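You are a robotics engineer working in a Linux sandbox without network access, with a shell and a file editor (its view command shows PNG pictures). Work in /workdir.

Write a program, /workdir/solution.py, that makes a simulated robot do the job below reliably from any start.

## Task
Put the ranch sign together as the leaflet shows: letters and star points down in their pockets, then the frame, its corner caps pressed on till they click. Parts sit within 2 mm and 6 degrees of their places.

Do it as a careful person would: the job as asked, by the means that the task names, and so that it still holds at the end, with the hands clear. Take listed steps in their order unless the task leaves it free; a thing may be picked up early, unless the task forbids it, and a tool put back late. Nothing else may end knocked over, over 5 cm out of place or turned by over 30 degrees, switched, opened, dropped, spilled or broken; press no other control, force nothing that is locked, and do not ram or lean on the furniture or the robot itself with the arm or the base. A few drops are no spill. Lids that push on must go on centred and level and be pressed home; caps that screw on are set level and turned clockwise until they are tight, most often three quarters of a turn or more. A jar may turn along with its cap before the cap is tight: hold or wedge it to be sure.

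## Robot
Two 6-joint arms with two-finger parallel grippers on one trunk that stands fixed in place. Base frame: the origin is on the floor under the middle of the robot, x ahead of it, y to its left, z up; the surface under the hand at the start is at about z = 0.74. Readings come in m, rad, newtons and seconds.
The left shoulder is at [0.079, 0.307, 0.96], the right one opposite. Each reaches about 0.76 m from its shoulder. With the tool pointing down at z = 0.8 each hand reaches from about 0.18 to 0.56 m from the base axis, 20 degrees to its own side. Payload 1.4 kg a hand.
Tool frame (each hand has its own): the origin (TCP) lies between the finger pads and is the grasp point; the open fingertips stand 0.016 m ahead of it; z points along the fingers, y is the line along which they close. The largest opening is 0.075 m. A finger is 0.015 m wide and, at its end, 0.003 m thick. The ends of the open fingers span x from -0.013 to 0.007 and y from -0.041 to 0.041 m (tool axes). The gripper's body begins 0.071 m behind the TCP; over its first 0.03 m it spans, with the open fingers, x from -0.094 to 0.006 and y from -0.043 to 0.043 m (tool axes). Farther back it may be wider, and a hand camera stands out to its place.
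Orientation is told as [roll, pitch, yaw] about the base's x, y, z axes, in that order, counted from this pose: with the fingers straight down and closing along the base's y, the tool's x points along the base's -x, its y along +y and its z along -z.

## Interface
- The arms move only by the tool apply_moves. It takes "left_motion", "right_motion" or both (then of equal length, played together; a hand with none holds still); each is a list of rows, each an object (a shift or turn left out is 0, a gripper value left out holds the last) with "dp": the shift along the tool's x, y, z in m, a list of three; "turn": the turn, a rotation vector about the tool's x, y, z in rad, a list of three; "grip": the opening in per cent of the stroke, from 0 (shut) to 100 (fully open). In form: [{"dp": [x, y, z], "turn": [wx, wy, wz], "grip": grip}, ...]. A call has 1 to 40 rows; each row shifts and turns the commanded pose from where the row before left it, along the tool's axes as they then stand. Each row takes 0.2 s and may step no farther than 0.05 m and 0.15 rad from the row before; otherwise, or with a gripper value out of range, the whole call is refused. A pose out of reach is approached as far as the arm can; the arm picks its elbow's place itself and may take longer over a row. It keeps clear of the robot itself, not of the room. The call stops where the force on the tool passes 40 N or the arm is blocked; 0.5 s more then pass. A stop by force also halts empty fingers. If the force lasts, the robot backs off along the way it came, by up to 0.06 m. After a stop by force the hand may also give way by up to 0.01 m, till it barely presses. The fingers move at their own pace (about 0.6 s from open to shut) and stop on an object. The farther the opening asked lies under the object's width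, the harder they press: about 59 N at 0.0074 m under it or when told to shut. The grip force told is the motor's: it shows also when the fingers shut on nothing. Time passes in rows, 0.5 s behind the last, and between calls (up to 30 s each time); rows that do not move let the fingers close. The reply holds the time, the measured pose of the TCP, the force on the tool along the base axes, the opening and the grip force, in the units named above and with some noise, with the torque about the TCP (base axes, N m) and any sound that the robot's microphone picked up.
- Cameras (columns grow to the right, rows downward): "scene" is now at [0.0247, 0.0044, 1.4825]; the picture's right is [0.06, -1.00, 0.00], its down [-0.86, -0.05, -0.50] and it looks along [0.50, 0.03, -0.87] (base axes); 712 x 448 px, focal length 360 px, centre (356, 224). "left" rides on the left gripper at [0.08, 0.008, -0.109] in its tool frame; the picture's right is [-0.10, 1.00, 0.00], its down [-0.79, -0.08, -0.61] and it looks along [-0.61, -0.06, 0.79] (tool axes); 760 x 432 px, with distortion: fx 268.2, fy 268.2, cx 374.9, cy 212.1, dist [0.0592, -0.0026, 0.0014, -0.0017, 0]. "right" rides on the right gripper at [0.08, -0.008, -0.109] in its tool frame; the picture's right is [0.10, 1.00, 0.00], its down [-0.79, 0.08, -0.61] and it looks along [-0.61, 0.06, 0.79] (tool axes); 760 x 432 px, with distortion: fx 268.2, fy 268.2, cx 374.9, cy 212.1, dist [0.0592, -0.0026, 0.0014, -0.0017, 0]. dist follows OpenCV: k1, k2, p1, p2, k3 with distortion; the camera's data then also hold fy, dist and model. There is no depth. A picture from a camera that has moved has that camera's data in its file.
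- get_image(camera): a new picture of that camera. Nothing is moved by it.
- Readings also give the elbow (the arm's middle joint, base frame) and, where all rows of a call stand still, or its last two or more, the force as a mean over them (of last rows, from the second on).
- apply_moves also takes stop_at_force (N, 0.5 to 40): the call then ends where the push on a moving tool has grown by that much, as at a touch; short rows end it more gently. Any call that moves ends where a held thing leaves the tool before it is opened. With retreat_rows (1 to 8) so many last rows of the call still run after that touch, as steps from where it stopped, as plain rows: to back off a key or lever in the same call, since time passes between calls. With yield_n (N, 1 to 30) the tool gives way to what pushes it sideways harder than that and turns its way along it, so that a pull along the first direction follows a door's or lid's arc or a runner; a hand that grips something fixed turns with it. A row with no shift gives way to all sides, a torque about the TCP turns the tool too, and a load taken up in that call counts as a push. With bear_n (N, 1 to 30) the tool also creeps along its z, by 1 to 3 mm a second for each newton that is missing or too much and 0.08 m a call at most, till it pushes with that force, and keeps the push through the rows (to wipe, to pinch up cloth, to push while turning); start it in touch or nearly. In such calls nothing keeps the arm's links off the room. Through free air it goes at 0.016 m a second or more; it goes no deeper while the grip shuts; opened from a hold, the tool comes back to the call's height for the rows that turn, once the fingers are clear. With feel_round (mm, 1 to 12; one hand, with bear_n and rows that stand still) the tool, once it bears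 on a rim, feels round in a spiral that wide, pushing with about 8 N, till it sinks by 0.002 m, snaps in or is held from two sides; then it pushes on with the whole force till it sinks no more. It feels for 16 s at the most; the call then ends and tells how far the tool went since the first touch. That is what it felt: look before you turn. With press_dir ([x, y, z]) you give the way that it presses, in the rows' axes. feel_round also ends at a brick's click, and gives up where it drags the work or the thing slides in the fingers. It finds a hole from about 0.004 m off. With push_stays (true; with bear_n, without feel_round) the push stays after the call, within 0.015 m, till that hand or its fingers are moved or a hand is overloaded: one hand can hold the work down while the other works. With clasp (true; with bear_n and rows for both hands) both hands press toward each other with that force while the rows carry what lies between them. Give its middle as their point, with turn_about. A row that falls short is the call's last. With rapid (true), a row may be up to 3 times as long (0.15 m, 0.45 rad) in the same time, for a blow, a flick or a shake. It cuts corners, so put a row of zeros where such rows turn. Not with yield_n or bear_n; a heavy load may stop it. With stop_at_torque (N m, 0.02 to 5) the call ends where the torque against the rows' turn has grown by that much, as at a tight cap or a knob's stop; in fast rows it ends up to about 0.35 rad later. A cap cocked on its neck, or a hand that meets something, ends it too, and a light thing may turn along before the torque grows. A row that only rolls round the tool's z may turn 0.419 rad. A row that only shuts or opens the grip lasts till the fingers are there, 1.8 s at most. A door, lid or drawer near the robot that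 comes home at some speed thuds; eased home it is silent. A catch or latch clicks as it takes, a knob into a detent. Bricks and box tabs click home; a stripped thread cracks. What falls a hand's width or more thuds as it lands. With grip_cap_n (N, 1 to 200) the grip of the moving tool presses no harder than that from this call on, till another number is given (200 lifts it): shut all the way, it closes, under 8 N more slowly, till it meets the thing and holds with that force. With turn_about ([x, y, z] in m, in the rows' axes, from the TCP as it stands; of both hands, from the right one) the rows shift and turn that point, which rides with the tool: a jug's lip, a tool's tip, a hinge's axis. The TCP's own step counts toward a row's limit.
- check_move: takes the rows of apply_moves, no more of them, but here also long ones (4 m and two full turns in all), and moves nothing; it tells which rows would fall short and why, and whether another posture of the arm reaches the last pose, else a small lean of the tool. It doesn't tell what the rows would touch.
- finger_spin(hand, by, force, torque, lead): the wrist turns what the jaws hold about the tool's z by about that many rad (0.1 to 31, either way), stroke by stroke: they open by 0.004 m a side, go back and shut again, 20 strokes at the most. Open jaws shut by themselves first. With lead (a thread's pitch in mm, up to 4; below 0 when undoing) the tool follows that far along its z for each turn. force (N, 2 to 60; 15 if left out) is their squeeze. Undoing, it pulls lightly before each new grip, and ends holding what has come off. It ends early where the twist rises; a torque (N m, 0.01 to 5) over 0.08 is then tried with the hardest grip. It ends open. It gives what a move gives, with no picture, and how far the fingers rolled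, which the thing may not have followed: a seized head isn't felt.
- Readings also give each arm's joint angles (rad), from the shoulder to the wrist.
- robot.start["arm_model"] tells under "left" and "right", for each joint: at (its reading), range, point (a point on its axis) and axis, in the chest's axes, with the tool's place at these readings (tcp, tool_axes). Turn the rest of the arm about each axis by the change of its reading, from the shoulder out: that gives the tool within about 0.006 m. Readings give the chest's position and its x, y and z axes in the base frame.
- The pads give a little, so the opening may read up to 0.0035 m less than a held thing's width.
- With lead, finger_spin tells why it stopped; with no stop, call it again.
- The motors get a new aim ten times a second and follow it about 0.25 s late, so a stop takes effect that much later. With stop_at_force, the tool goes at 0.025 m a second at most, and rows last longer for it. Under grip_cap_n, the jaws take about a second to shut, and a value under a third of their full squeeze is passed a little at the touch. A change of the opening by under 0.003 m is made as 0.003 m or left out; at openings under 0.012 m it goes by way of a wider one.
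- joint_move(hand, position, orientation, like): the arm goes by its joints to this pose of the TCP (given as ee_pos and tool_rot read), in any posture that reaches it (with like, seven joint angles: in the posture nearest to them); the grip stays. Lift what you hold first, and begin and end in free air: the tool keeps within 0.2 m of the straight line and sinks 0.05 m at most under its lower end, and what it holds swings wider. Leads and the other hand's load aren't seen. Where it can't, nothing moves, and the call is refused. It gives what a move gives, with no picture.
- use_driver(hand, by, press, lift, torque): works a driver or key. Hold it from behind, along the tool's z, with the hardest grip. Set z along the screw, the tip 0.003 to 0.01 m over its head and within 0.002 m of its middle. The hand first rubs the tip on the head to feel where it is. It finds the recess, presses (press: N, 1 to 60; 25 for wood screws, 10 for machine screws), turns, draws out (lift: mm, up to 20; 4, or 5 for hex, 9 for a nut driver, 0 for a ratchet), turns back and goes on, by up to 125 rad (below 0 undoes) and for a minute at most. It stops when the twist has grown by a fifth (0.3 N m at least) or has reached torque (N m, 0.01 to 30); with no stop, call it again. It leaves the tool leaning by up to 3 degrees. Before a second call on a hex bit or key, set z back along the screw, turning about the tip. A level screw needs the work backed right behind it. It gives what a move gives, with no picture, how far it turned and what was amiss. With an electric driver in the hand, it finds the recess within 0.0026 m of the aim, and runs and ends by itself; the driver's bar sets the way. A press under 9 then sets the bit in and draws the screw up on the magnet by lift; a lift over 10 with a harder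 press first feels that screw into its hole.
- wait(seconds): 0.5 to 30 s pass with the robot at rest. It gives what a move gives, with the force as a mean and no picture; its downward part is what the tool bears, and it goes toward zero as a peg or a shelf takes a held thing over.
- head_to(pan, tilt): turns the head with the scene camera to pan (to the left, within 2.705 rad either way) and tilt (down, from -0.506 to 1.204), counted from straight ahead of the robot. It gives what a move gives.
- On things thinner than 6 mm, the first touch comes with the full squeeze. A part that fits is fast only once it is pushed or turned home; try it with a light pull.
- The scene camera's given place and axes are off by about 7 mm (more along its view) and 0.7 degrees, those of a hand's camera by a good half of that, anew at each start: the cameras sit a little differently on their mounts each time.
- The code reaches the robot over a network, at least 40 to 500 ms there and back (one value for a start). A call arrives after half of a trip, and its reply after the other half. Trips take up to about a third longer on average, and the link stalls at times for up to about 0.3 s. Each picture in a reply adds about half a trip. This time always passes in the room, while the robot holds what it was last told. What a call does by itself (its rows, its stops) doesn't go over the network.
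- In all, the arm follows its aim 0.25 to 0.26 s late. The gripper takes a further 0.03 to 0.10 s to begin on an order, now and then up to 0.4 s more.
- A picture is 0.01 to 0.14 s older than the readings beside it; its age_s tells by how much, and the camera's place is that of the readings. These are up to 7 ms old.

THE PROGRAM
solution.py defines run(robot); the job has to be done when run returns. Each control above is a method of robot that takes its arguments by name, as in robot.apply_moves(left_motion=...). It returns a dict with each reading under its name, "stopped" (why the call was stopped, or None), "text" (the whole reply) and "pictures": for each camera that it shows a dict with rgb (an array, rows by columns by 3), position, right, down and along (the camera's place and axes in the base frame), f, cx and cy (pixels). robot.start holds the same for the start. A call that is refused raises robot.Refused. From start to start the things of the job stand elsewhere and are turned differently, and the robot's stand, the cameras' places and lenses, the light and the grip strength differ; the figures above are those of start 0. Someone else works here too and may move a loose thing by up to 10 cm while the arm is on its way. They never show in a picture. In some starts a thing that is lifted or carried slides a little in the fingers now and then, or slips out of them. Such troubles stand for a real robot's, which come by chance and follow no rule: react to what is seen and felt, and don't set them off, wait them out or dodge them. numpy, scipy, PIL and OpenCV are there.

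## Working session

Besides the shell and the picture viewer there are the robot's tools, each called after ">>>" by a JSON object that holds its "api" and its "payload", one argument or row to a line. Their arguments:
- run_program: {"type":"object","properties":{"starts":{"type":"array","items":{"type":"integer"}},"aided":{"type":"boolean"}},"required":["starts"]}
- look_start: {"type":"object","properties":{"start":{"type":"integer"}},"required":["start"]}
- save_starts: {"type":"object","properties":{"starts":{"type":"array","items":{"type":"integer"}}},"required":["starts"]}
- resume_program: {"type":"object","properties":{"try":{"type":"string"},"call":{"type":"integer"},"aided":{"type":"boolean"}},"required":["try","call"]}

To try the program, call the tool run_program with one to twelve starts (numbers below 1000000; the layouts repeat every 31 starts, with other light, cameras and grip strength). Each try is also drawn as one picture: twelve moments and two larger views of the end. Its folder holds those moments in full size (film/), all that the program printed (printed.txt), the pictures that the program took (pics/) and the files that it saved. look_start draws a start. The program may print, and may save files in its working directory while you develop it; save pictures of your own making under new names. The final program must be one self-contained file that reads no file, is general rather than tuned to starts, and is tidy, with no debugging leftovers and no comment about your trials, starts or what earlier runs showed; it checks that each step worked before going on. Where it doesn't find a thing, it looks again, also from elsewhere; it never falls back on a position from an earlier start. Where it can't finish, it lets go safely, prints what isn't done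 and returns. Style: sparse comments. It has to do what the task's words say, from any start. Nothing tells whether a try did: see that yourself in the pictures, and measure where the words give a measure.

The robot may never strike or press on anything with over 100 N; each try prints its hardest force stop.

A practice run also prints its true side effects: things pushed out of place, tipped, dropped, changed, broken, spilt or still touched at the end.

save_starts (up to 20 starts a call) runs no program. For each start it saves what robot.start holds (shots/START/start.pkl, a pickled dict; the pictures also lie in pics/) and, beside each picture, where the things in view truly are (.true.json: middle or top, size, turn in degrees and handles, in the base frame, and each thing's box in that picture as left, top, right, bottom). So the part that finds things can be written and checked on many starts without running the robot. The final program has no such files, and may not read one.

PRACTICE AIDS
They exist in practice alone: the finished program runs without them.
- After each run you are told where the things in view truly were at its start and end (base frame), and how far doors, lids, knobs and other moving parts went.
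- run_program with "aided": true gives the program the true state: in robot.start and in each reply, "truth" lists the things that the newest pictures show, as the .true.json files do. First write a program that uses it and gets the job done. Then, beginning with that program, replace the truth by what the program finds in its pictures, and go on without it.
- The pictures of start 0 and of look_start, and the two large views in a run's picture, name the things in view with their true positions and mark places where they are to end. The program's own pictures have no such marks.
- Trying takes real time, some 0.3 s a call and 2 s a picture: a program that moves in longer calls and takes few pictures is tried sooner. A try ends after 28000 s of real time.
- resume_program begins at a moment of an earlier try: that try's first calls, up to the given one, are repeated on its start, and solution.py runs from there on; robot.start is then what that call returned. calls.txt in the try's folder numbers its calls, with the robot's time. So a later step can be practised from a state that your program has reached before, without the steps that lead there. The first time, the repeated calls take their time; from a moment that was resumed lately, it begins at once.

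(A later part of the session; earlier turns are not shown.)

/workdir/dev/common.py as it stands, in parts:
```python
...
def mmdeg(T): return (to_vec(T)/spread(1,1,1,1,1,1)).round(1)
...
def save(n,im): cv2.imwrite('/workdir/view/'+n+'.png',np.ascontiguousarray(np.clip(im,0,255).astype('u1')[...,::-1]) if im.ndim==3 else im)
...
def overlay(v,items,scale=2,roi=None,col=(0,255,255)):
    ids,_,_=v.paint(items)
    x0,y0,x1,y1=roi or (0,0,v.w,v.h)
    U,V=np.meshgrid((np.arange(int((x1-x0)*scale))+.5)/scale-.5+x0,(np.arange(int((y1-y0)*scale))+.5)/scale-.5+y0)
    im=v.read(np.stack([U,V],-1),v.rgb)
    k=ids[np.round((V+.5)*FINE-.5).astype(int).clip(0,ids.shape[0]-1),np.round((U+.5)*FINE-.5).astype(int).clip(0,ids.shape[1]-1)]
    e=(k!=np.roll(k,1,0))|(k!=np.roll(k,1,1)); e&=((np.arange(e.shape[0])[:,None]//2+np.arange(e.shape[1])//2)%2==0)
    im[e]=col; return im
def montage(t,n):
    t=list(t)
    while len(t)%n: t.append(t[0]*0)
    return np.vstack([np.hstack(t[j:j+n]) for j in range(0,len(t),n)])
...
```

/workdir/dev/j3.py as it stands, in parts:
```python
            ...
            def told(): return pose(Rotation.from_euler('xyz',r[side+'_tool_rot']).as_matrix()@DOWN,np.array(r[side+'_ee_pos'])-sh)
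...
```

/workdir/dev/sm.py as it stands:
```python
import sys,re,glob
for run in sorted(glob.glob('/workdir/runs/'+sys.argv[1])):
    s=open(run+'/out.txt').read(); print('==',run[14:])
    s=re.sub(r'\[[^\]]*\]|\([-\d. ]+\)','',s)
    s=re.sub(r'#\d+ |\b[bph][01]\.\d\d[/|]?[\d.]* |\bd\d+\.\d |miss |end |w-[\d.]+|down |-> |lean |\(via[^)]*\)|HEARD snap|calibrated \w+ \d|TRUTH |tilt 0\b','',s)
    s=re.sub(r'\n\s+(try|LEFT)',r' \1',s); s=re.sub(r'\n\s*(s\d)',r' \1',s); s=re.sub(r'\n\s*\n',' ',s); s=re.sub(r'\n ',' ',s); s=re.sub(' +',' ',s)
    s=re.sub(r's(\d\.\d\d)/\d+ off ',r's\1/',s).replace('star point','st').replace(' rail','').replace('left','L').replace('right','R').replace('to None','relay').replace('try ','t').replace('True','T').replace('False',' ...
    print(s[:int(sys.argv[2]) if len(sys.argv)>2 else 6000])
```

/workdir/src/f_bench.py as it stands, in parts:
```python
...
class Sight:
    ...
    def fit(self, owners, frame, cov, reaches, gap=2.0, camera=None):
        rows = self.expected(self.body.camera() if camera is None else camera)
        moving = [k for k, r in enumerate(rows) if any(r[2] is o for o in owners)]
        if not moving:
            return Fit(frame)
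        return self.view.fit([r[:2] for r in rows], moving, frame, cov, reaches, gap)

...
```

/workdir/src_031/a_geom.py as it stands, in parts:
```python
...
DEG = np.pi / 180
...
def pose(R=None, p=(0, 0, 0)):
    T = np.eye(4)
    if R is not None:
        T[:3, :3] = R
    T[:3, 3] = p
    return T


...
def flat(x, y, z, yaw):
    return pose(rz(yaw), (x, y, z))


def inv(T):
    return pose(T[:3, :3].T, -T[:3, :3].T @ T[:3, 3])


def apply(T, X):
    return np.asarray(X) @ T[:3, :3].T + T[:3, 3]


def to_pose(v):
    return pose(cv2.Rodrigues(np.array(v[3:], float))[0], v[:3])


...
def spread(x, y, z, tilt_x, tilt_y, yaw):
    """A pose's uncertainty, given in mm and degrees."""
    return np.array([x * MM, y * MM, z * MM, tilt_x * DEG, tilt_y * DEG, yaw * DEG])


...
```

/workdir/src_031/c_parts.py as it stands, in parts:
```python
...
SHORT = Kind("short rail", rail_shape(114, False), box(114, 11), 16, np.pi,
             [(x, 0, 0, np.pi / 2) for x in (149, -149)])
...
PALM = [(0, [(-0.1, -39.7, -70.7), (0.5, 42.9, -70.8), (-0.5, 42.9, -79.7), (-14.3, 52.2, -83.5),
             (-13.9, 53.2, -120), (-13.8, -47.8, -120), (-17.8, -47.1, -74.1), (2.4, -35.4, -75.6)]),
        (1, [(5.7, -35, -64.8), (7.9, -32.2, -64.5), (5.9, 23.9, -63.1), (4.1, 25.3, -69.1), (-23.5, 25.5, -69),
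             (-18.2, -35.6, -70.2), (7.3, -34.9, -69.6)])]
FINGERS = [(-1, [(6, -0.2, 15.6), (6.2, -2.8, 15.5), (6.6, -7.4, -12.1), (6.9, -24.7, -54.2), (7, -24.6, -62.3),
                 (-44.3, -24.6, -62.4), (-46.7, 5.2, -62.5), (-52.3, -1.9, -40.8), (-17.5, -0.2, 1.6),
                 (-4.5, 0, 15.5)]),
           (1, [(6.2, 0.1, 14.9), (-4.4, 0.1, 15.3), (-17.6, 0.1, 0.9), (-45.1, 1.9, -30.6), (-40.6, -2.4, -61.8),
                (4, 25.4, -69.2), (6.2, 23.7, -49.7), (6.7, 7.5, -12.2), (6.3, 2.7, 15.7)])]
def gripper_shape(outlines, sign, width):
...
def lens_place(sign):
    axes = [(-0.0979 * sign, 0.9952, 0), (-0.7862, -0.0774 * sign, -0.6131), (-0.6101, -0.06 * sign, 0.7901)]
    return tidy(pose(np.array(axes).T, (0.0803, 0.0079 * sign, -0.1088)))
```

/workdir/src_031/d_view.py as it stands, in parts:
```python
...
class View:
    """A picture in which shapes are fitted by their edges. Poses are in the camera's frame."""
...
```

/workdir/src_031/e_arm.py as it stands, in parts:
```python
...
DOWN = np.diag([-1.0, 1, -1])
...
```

```bash
cd /workdir/dev; cat > y1.py <<'E'
from common import *
def load(n):
    d=json.load(open('/workdir/runs/034_start211/pics/%d_left.json'%n)); d['rgb']=cv2.imread('/workdir/runs/034_start211/pics/%d_left.png'%n)[...,::-1]; return View(d)
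lens=lens_place(1)
t=[]
for a,b,T0 in ((331,333,flat(.422,.666,.74,-24*DEG)),(311,313,flat(.478,.408,.74,-7*DEG))):
    v,w=load(a),load(b)
    hand=[gripper_shape(o,1,.036) for o in (FINGERS,PALM)]
    f=v.fit([(s,inv(lens)) for s in hand],[0,1],np.eye(4),spread(2.5,2.5,4,.3,.3,.3),(24,10,3,2)); H=f.T@inv(lens); print('hand',f.share,mmdeg(f.T))
    best=None; rng=np.random.default_rng(0)
    for k in range(25):
        F=inv(v.told)@T0@to_pose(spread(12,12,8,2,2,2)*rng.standard_normal(6))
        r=v.fit([(SHORT.shape,F)]+[(s,H) for s in hand],[0],F,spread(15,15,10,3,3,3),(30,10,3,2),2)
        if best is None or r.merit>best.merit: best=r
    print(best.share,best.count)
    for u in (v,w):
        toolT=u.told@H; rail=v.told@best.T
        print('tip in rail frame',(apply(inv(rail)@toolT,(0,0,.0155))*1e3).round(1), mmdeg(inv(rail)@toolT@pose(DOWN))[3:])
        t.append(overlay(u,[(SHORT.shape,inv(u.told)@rail)]+[(s,H) for s in hand],1.6,(220,40,560,340)))
save('a',montage(t,2))
E
python y1.py
```

```text
hand 0.7617554858934169 [-3.5 -2.7 -0.7 -0.6 -0.2  0.1]
0.9353233830845771 376
tip in rail frame [-68.5 -10.   47. ] [ 0.  -0.5  1.4]
tip in rail frame [-69.   -2.8   2.5] [0.6 0.6 0.4]
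hand 0.753125 [-3.5 -2.6 -0.7 -0.5 -0.1  0.1]
0.9714285714285714 374
tip in rail frame [-73.2  -3.6  52.7] [-0.3  1.2  1.2]
tip in rail frame [-74.   -4.    3.6] [-0.4  1.7  0.1]
```

View /workdir/view/a.png

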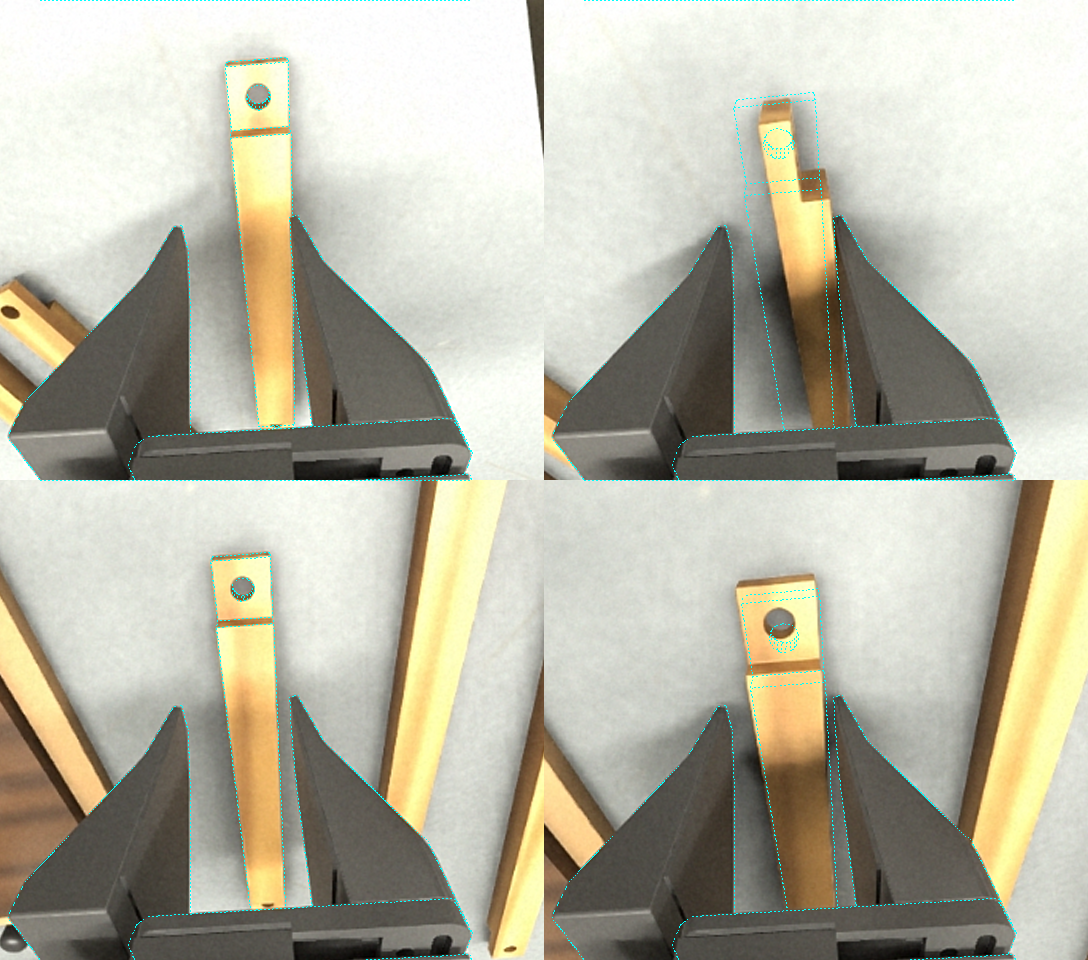

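```bash
cd /workdir/dev; cat ed.py; cat > y2.py <<'E'
import sys,re,glob,numpy as np
for pat in sys.argv[1:]:
    first=[];n=[]
    for run in sorted(glob.glob('/workdir/runs/'+pat)):
        for l in open(run+'/out.txt'):
            m=re.findall(r'miss \[([^\]]*)\]',l)
            if m: first.append([float(x) for x in m[0].split()]); n.append(len(m))
    F=np.array(first); n=np.array(n)
    print(pat,len(F),'rms',np.sqrt((F**2).mean(0)).round(2),'max',np.abs(F).max(0),'hit',(F[:,2]>5).sum(),'n',np.bincount(n), 'xy>4', (np.hypot(*F[:,:2].T)>4).sum())
E
python y2.py '031_*' '035_*' '027_*' '026_*' '021_*'
```

```text
def path(p): return p if p.startswith('/') else '/workdir/src/'+p+('' if p.endswith('.py') else '.py')
def sub(p,*pairs):
    p=path(p); s=open(p).read()
    for a,b in pairs:
        if s.count(a)!=1: print('!!! MISS',p,s.count(a),a[:90]); continue
        s=s.replace(a,b)
    open(p,'w').write(s)
def cut(p,a,b,new):
    p=path(p); s=open(p).read(); i=s.index(a); j=s.index(b,i+1) if b else len(s)
    open(p,'w').write(s[:i]+new+s[j:])
031_* 148 rms [1.44 1.2  1.71] max [5.6 4.5 8.1] hit 1 n [  0 106  30   9   3] xy>4 4
035_* 50 rms [1.64 1.18 4.82] max [ 3.8  3.  25.1] hit 3 n [ 0 27 14  4  5] xy>4 0
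027_* 138 rms [1.38 1.24 1.85] max [4.1 3.3 9.8] hit 1 n [ 0 90 38  7  3] xy>4 1
026_* 132 rms [1.59 1.19 1.28] max [6.4 3.3 5.7] hit 0 n [ 0 96 24 10  2] xy>4 6
021_* 151 rms [1.63 1.37 1.47] max [6.8 3.8 4.4] hit 0 n [  0 100  29  16   6] xy>4 5
```

```bash
cd /workdir; grep -h -E "miss \[[^]]* (([5-9])|([12][0-9]))\.[0-9]? *\]" runs/035*/out.txt runs/031*/out.txt runs/027*/out.txt | cut -c1-330; grep -h -c . runs/035*/out.txt; cd dev; python sm.py '035_*' 3500
```

```text
801 cap left lean 35 to 2 #396 b0.00/0 p0.76/38 [3.7 1.4 0. ] #398 p0.80/40 [-0.1 0. 0. ] miss [ 0.5 0.8 14.6] miss [ 1.5 -2. 12.7] miss [ 1.4 -2.6 13.7] miss [ 1.5 -2.5 12.5] 
814 cap left lean 28 to 2 #415 b0.00/0 p0.87/52 [ 2.8 -2.9 -0. ] #417 p0.83/48 [0.4 0.1 0. ] miss [-0.5 1.8 25.1] miss [-2.8 3.3 29.4] miss [-1. 3.3 27. ] miss [-0.8 3.9 27.7] 
862 cap left lean 35 to 2 #435 b0.00/0 p0.77/44 [ 1.7 -0.9 0. ] #437 p0.85/50 [0.1 0.1 0. ] miss [-1. 0.4 15. ] miss [ 1.4 -1.1 11.8] miss [-1.7 2. 13.1] miss [ 0.7 -1. 11.8] 
932 cap right lean 28 to 2 #473 b0.00/0 p0.89/51 [ 2. -0.2 -0. ] #475 p1.00/53 [-0. -0.7 -0. ] miss [-1.1 0. -2.7] miss [ 1.6 -0.4 5.1] miss [0.1 0.1 1. ] w-0.9 w-1.2 
#14 b0.00/0 p0.71/213 [ 9.1 0.5 -1.3] #16 p0.48/160 [-0.5 -0. 0.1] miss [-0.3 3.7 8.1] miss [-0.3 2.2 11.7] miss [-2.1 4.5 10.7] miss [-0.9 1.5 11.4] 
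284 star point left lean -30 to 1 #146 b0.86/342 d3.7 p0.79/158 [-0.7 0.1 -1.2] #148 p0.74/185 [ 0.1 -0.1 -0.1] miss [-0.1 2.4 9.8] miss [-5.3 2.7 4.9] miss [-1.8 0.8 3.3] miss [-2.5 0.2 3.3] w-0.7 w-1.4 
89
100
== 035_start211
look 18 2 T 
4 R R 20 relay 42 R L 0 to 0 t0 HOME s0.78/281 rise 0.1 LEFT T z0.762 
88 A R 46 relay 119 A L 0 to 0 t0 HOME s0.84/228 rise -0.2 LEFT T z0.762 
152 N L -15 to 0 t0 HOME s0.97/321 rise 1.1 LEFT T z0.762 
181 C L 10 to 0 t0 HOME s0.88/315 rise 0.1 LEFT T z0.762 
208 H R 0 to 0 t3 HOME s0.90/321 rise 0.7 LEFT T z0.762 s0.84/225 rise 0.2 s0.80/260 rise 0.3 inspected R 2 2 s0.85/330 rise 0.2 s0.89/277 rise 0.6 inspected N 2 2 s0.80/252 rise -0.3 inspected H 1 1
look 18 2 T 
257 st L 28 to 0 t0 HOME s0.85/218 rise -0.2 LEFT T z0.764 
289 st R 20 relay 316 st L 0 to 4 t0 HOME s0.81/179 rise 0.5 LEFT T z0.764 
349 st R 20 relay 382 st L 0 to 1 t0 HOME s0.62/133 rise 0.1 LEFT T z0.764 
412 st R 20 relay 439 st L 10 to 2 t0 HOME s0.83/186 rise 0.8 LEFT T z0.764 
474 st R 46 to 3 t0 HOME s0.88/226 rise 0.4 LEFT T z0.764 s0.81/108 rise 1.1 s0.76/124 rise 1.0 s0.67/129 rise 0.7 s0.80/119 rise 0.5 s0.89/150 rise 1.2 inspected st 5 5
look 18 3 T 
515 short L 0 to 0 t0 S HOME s0.89/395 rise -0.0 LEFT T z0.766 
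557 short L 0 to 1 t0 S HOME s0.77/472 rise -0.1 LEFT T z0.766 s0.48/154 rise 1.0 inspected short 1 1 s0.60/433 rise -0.2 inspected short 1 1 s0.91/262 rise 0.3 inspected short 1 1 s0.85/241 rise -0.0 inspected short 1 1
look 18 3 T 
620 long L 0 to 0 t0 S HOME s0.90/283 rise 2.3 LEFT T z0.766 
663 long L 0 to 1 t0 S HOME s0.61/191 rise -2.0 LEFT T z0.766 s0.59/595 rise 0.1 inspected long 1 1 s0.67/490 rise -1.5 inspected long 1 1 s0.60/598 rise -0.6 inspected long 1 1 s0.49/465 rise -0.9 inspected long 1 1
look 18 4 T 
728 cap L 20 to 0 t1 S HOME LEFT T z0.783 
762 cap R 28 to 1 t1 S HOME LEFT T 
801 cap L 35 to 2 
TROUBLE the fingers don't get round the part
(resync )
look 18 3 T 
844 EXAMINE cap r is 0 z0.748 
850 cap L -30 to 3 t0 S HOME LEFT T z0.783 
884 cap R 28 to 2 t0 S HOME LEFT T real 1442 cpu 47 clock 922.4

== 035_start25
look 18 5 T 
4 R R 28 relay 39 R L 0 to 0 t0 HOME s0.73/245 rise 0.2 LEFT T z0.762 
85 A R 46 relay 111 A L 0 to 0 t0 HOME s0.78/202 rise -0.1 LEFT T z0.762 
144 N L 0 to 0 t0 HOME s0.79/254 rise -0.0 LEFT T z0.762 
172 C L 10 to 0 
TROUBLE the fingers don't get round the part
look 18 5 T 
191 EXAMINE C r is 0 z0.749 
198 C L 0 to 0 t0 HOME s0.78/265 rise -0.4 LEFT T z0.762 
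229 H R 0 to 0 t3 HOME s0.81/288 rise 0.2 LEFT T z0.762 s0.81/222 rise 0.1 s0.79/209 rise 0.2 inspected R 2 2 s0.81/250 rise 0.5 s0.68/254 rise -0.0 inspected N 2 2 s0.71/225 rise -0.1 inspected H 1 1
look 18 5 T 
276 st L 35 to 0 t0 HOME s0.83/213 rise 0.3 LEFT T z0.764 
306 st R 20 relay 334 st L 0 to 4 t0 HOME s0.79/158 rise 1.1 LEFT T z0.764 
366 st R 20 relay 395 st L 0 to 1 t0 HOME s0.81/160 rise 0.6 LEFT T z0.764 
425 st R 20 relay 450 st L 10 to 2 t0 HOME s0.87/183 rise 1.5 LEFT T z0.764 
484 st R 46 to 3 t0 HOME s0.76/192 rise 0.4 LEFT T z0.764 s0.60/122 rise 0.1 s0.90/146 rise 0.7 s0.74/117 rise 0.6 s0.88/129 rise 0.2 s0.87/116 rise 0.4 inspected st 5 5
look 18 5 T 
527 short L 0 to 0 t0 S HOME s0.92/474 rise 0.5 LEFT T z0.766 
566 short L 0 to 1 t0 SLID S HOME s0.79/282 rise 1.1 LEFT T z0.766 s0.55/166 rise 0.7 inspected short 1 1 s0.59/405 rise -0.5 inspected short 1 1 s0.65/170 rise 1.4 inspected short 1 1 s0.80/288 rise 0.4 inspected short 1 1
look 18 5 T 
631 long L 0 to 0 t0 S HOME s0.91/257 rise 5.1 s0.52/508 rise -0.1 inspected long 1 1 s0.46/429 rise -0.4 inspected long 1 1 LEFT T z0.766 
681 long L 0 to 1 t0 S HOME s0.75/213 rise -1.1 LEFT T z0.766 s0.52/504 rise 0.0 inspected long 1 1 s0.43/400 rise -0.2 inspected long 1 1 s0.58/575 rise 1.0 inspected long 1 1 s0.63/452 rise 0.6 inspected long 1 1
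look 18 5 T 
745 cap L 28 to 0 t1 S HOME LEFT T z0.783 
776 cap R 28 to 1 t1 SLID S HOME LEFT T 
814 cap L 28 to 2 
TROUBLE the fingers don't get round the part
(resync )
look 18 5 T 
855 EXAMINE cap r is 0 z0.748 
862 cap L 35 to 2 
TROUBLE the fingers don't get round the part
(resync )
look 18 5 T 
892 EXAMINE cap r is 0 z0.748 
899 cap L -30 to 3 t0 S HOME LEFT T z0.783 
932 cap R 28 to 2 t0 S HOME LEFT T real 1511 cpu 57 clock 974.8
```

```bash
cd /workdir; grep -h -A1 "^172 C" runs/035_start25/out.txt | cut -c1-330; grep -l "^#14 b0.00/0 p0.71/213" runs/0[23]*/out.txt; grep -h -B1 "^#14 b0.00/0 p0.71/213" runs/0[23]*/out.txt | cut -c1-200; grep -h -B1 "fingers don't get down" runs/0{21,26,27,30,31,33,35}*/out.txt | grep -v TROUBLE | grep -v '^--' | cut -c1-260
```

```text
172 C left lean 10 to 0 #95 b0.75/370 d3.8 p0.76/283 [ 0.8 1. -3.4] #97 p0.64/277 [0. 0.2 0. ] miss [-1.8 -0.3 -1.8] miss [ 0.3 2.3 -5.3] miss [ 0.6 -4. 3.9] miss [-1.8 3.3 -4.2] 
TROUBLE the fingers don't get down round the part
runs/031_start58/out.txt
4 R left lean 28 to 0 #6 b0.86/1078 d9.4 #8 b0.87/1257 d1.2 #10 b0.88/840 d1.3 #12 b0.88/1053 d1.9 calibrated left 4
#14 b0.00/0 p0.71/213 [ 9.1 0.5 -1.3] #16 p0.48/160 [-0.5 -0. 0.1] miss [-0.3 3.7 8.1] miss [-0.3 2.2 11.7] miss [-2.1 4.5 10.7] miss [-0.9 1.5 11.4] 
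#173 b0.00/0 p0.80/194 [-2.5 -3.2 -3.9] #175 p0.55/145 [-0.2 -0.2 -0. ] miss [ 1.5 -0.7 -1.8] miss [ 0.8 -2.2 2.5] miss [-0.8 1.4 -6. ] miss [ 1. -1. 7.8] 
#310 b0.53/333 d1.3 p0.70/187 [ 0.9 -3.2 -0.6] #312 p0.55/111 [-0.1 -0.7 0.1] miss [ 2.1 -2.3 1.4] miss [-6.3 2.7 -5.1] miss [4.8 2.2 2. ] miss [-3.2 0.1 -4.7] 
#14 b0.00/0 p0.71/213 [ 9.1 0.5 -1.3] #16 p0.48/160 [-0.5 -0. 0.1] miss [-0.3 3.7 8.1] miss [-0.3 2.2 11.7] miss [-2.1 4.5 10.7] miss [-0.9 1.5 11.4] 
801 cap left lean 35 to 2 #396 b0.00/0 p0.76/38 [3.7 1.4 0. ] #398 p0.80/40 [-0.1 0. 0. ] miss [ 0.5 0.8 14.6] miss [ 1.5 -2. 12.7] miss [ 1.4 -2.6 13.7] miss [ 1.5 -2.5 12.5] 
172 C left lean 10 to 0 #95 b0.75/370 d3.8 p0.76/283 [ 0.8 1. -3.4] #97 p0.64/277 [0. 0.2 0. ] miss [-1.8 -0.3 -1.8] miss [ 0.3 2.3 -5.3] miss [ 0.6 -4. 3.9] miss [-1.8 3.3 -4.2] 
814 cap left lean 28 to 2 #415 b0.00/0 p0.87/52 [ 2.8 -2.9 -0. ] #417 p0.83/48 [0.4 0.1 0. ] miss [-0.5 1.8 25.1] miss [-2.8 3.3 29.4] miss [-1. 3.3 27. ] miss [-0.8 3.9 27.7] 
862 cap left lean 35 to 2 #435 b0.00/0 p0.77/44 [ 1.7 -0.9 0. ] #437 p0.85/50 [0.1 0.1 0. ] miss [-1. 0.4 15. ] miss [ 1.4 -1.1 11.8] miss [-1.7 2. 13.1] miss [ 0.7 -1. 11.8] 
```

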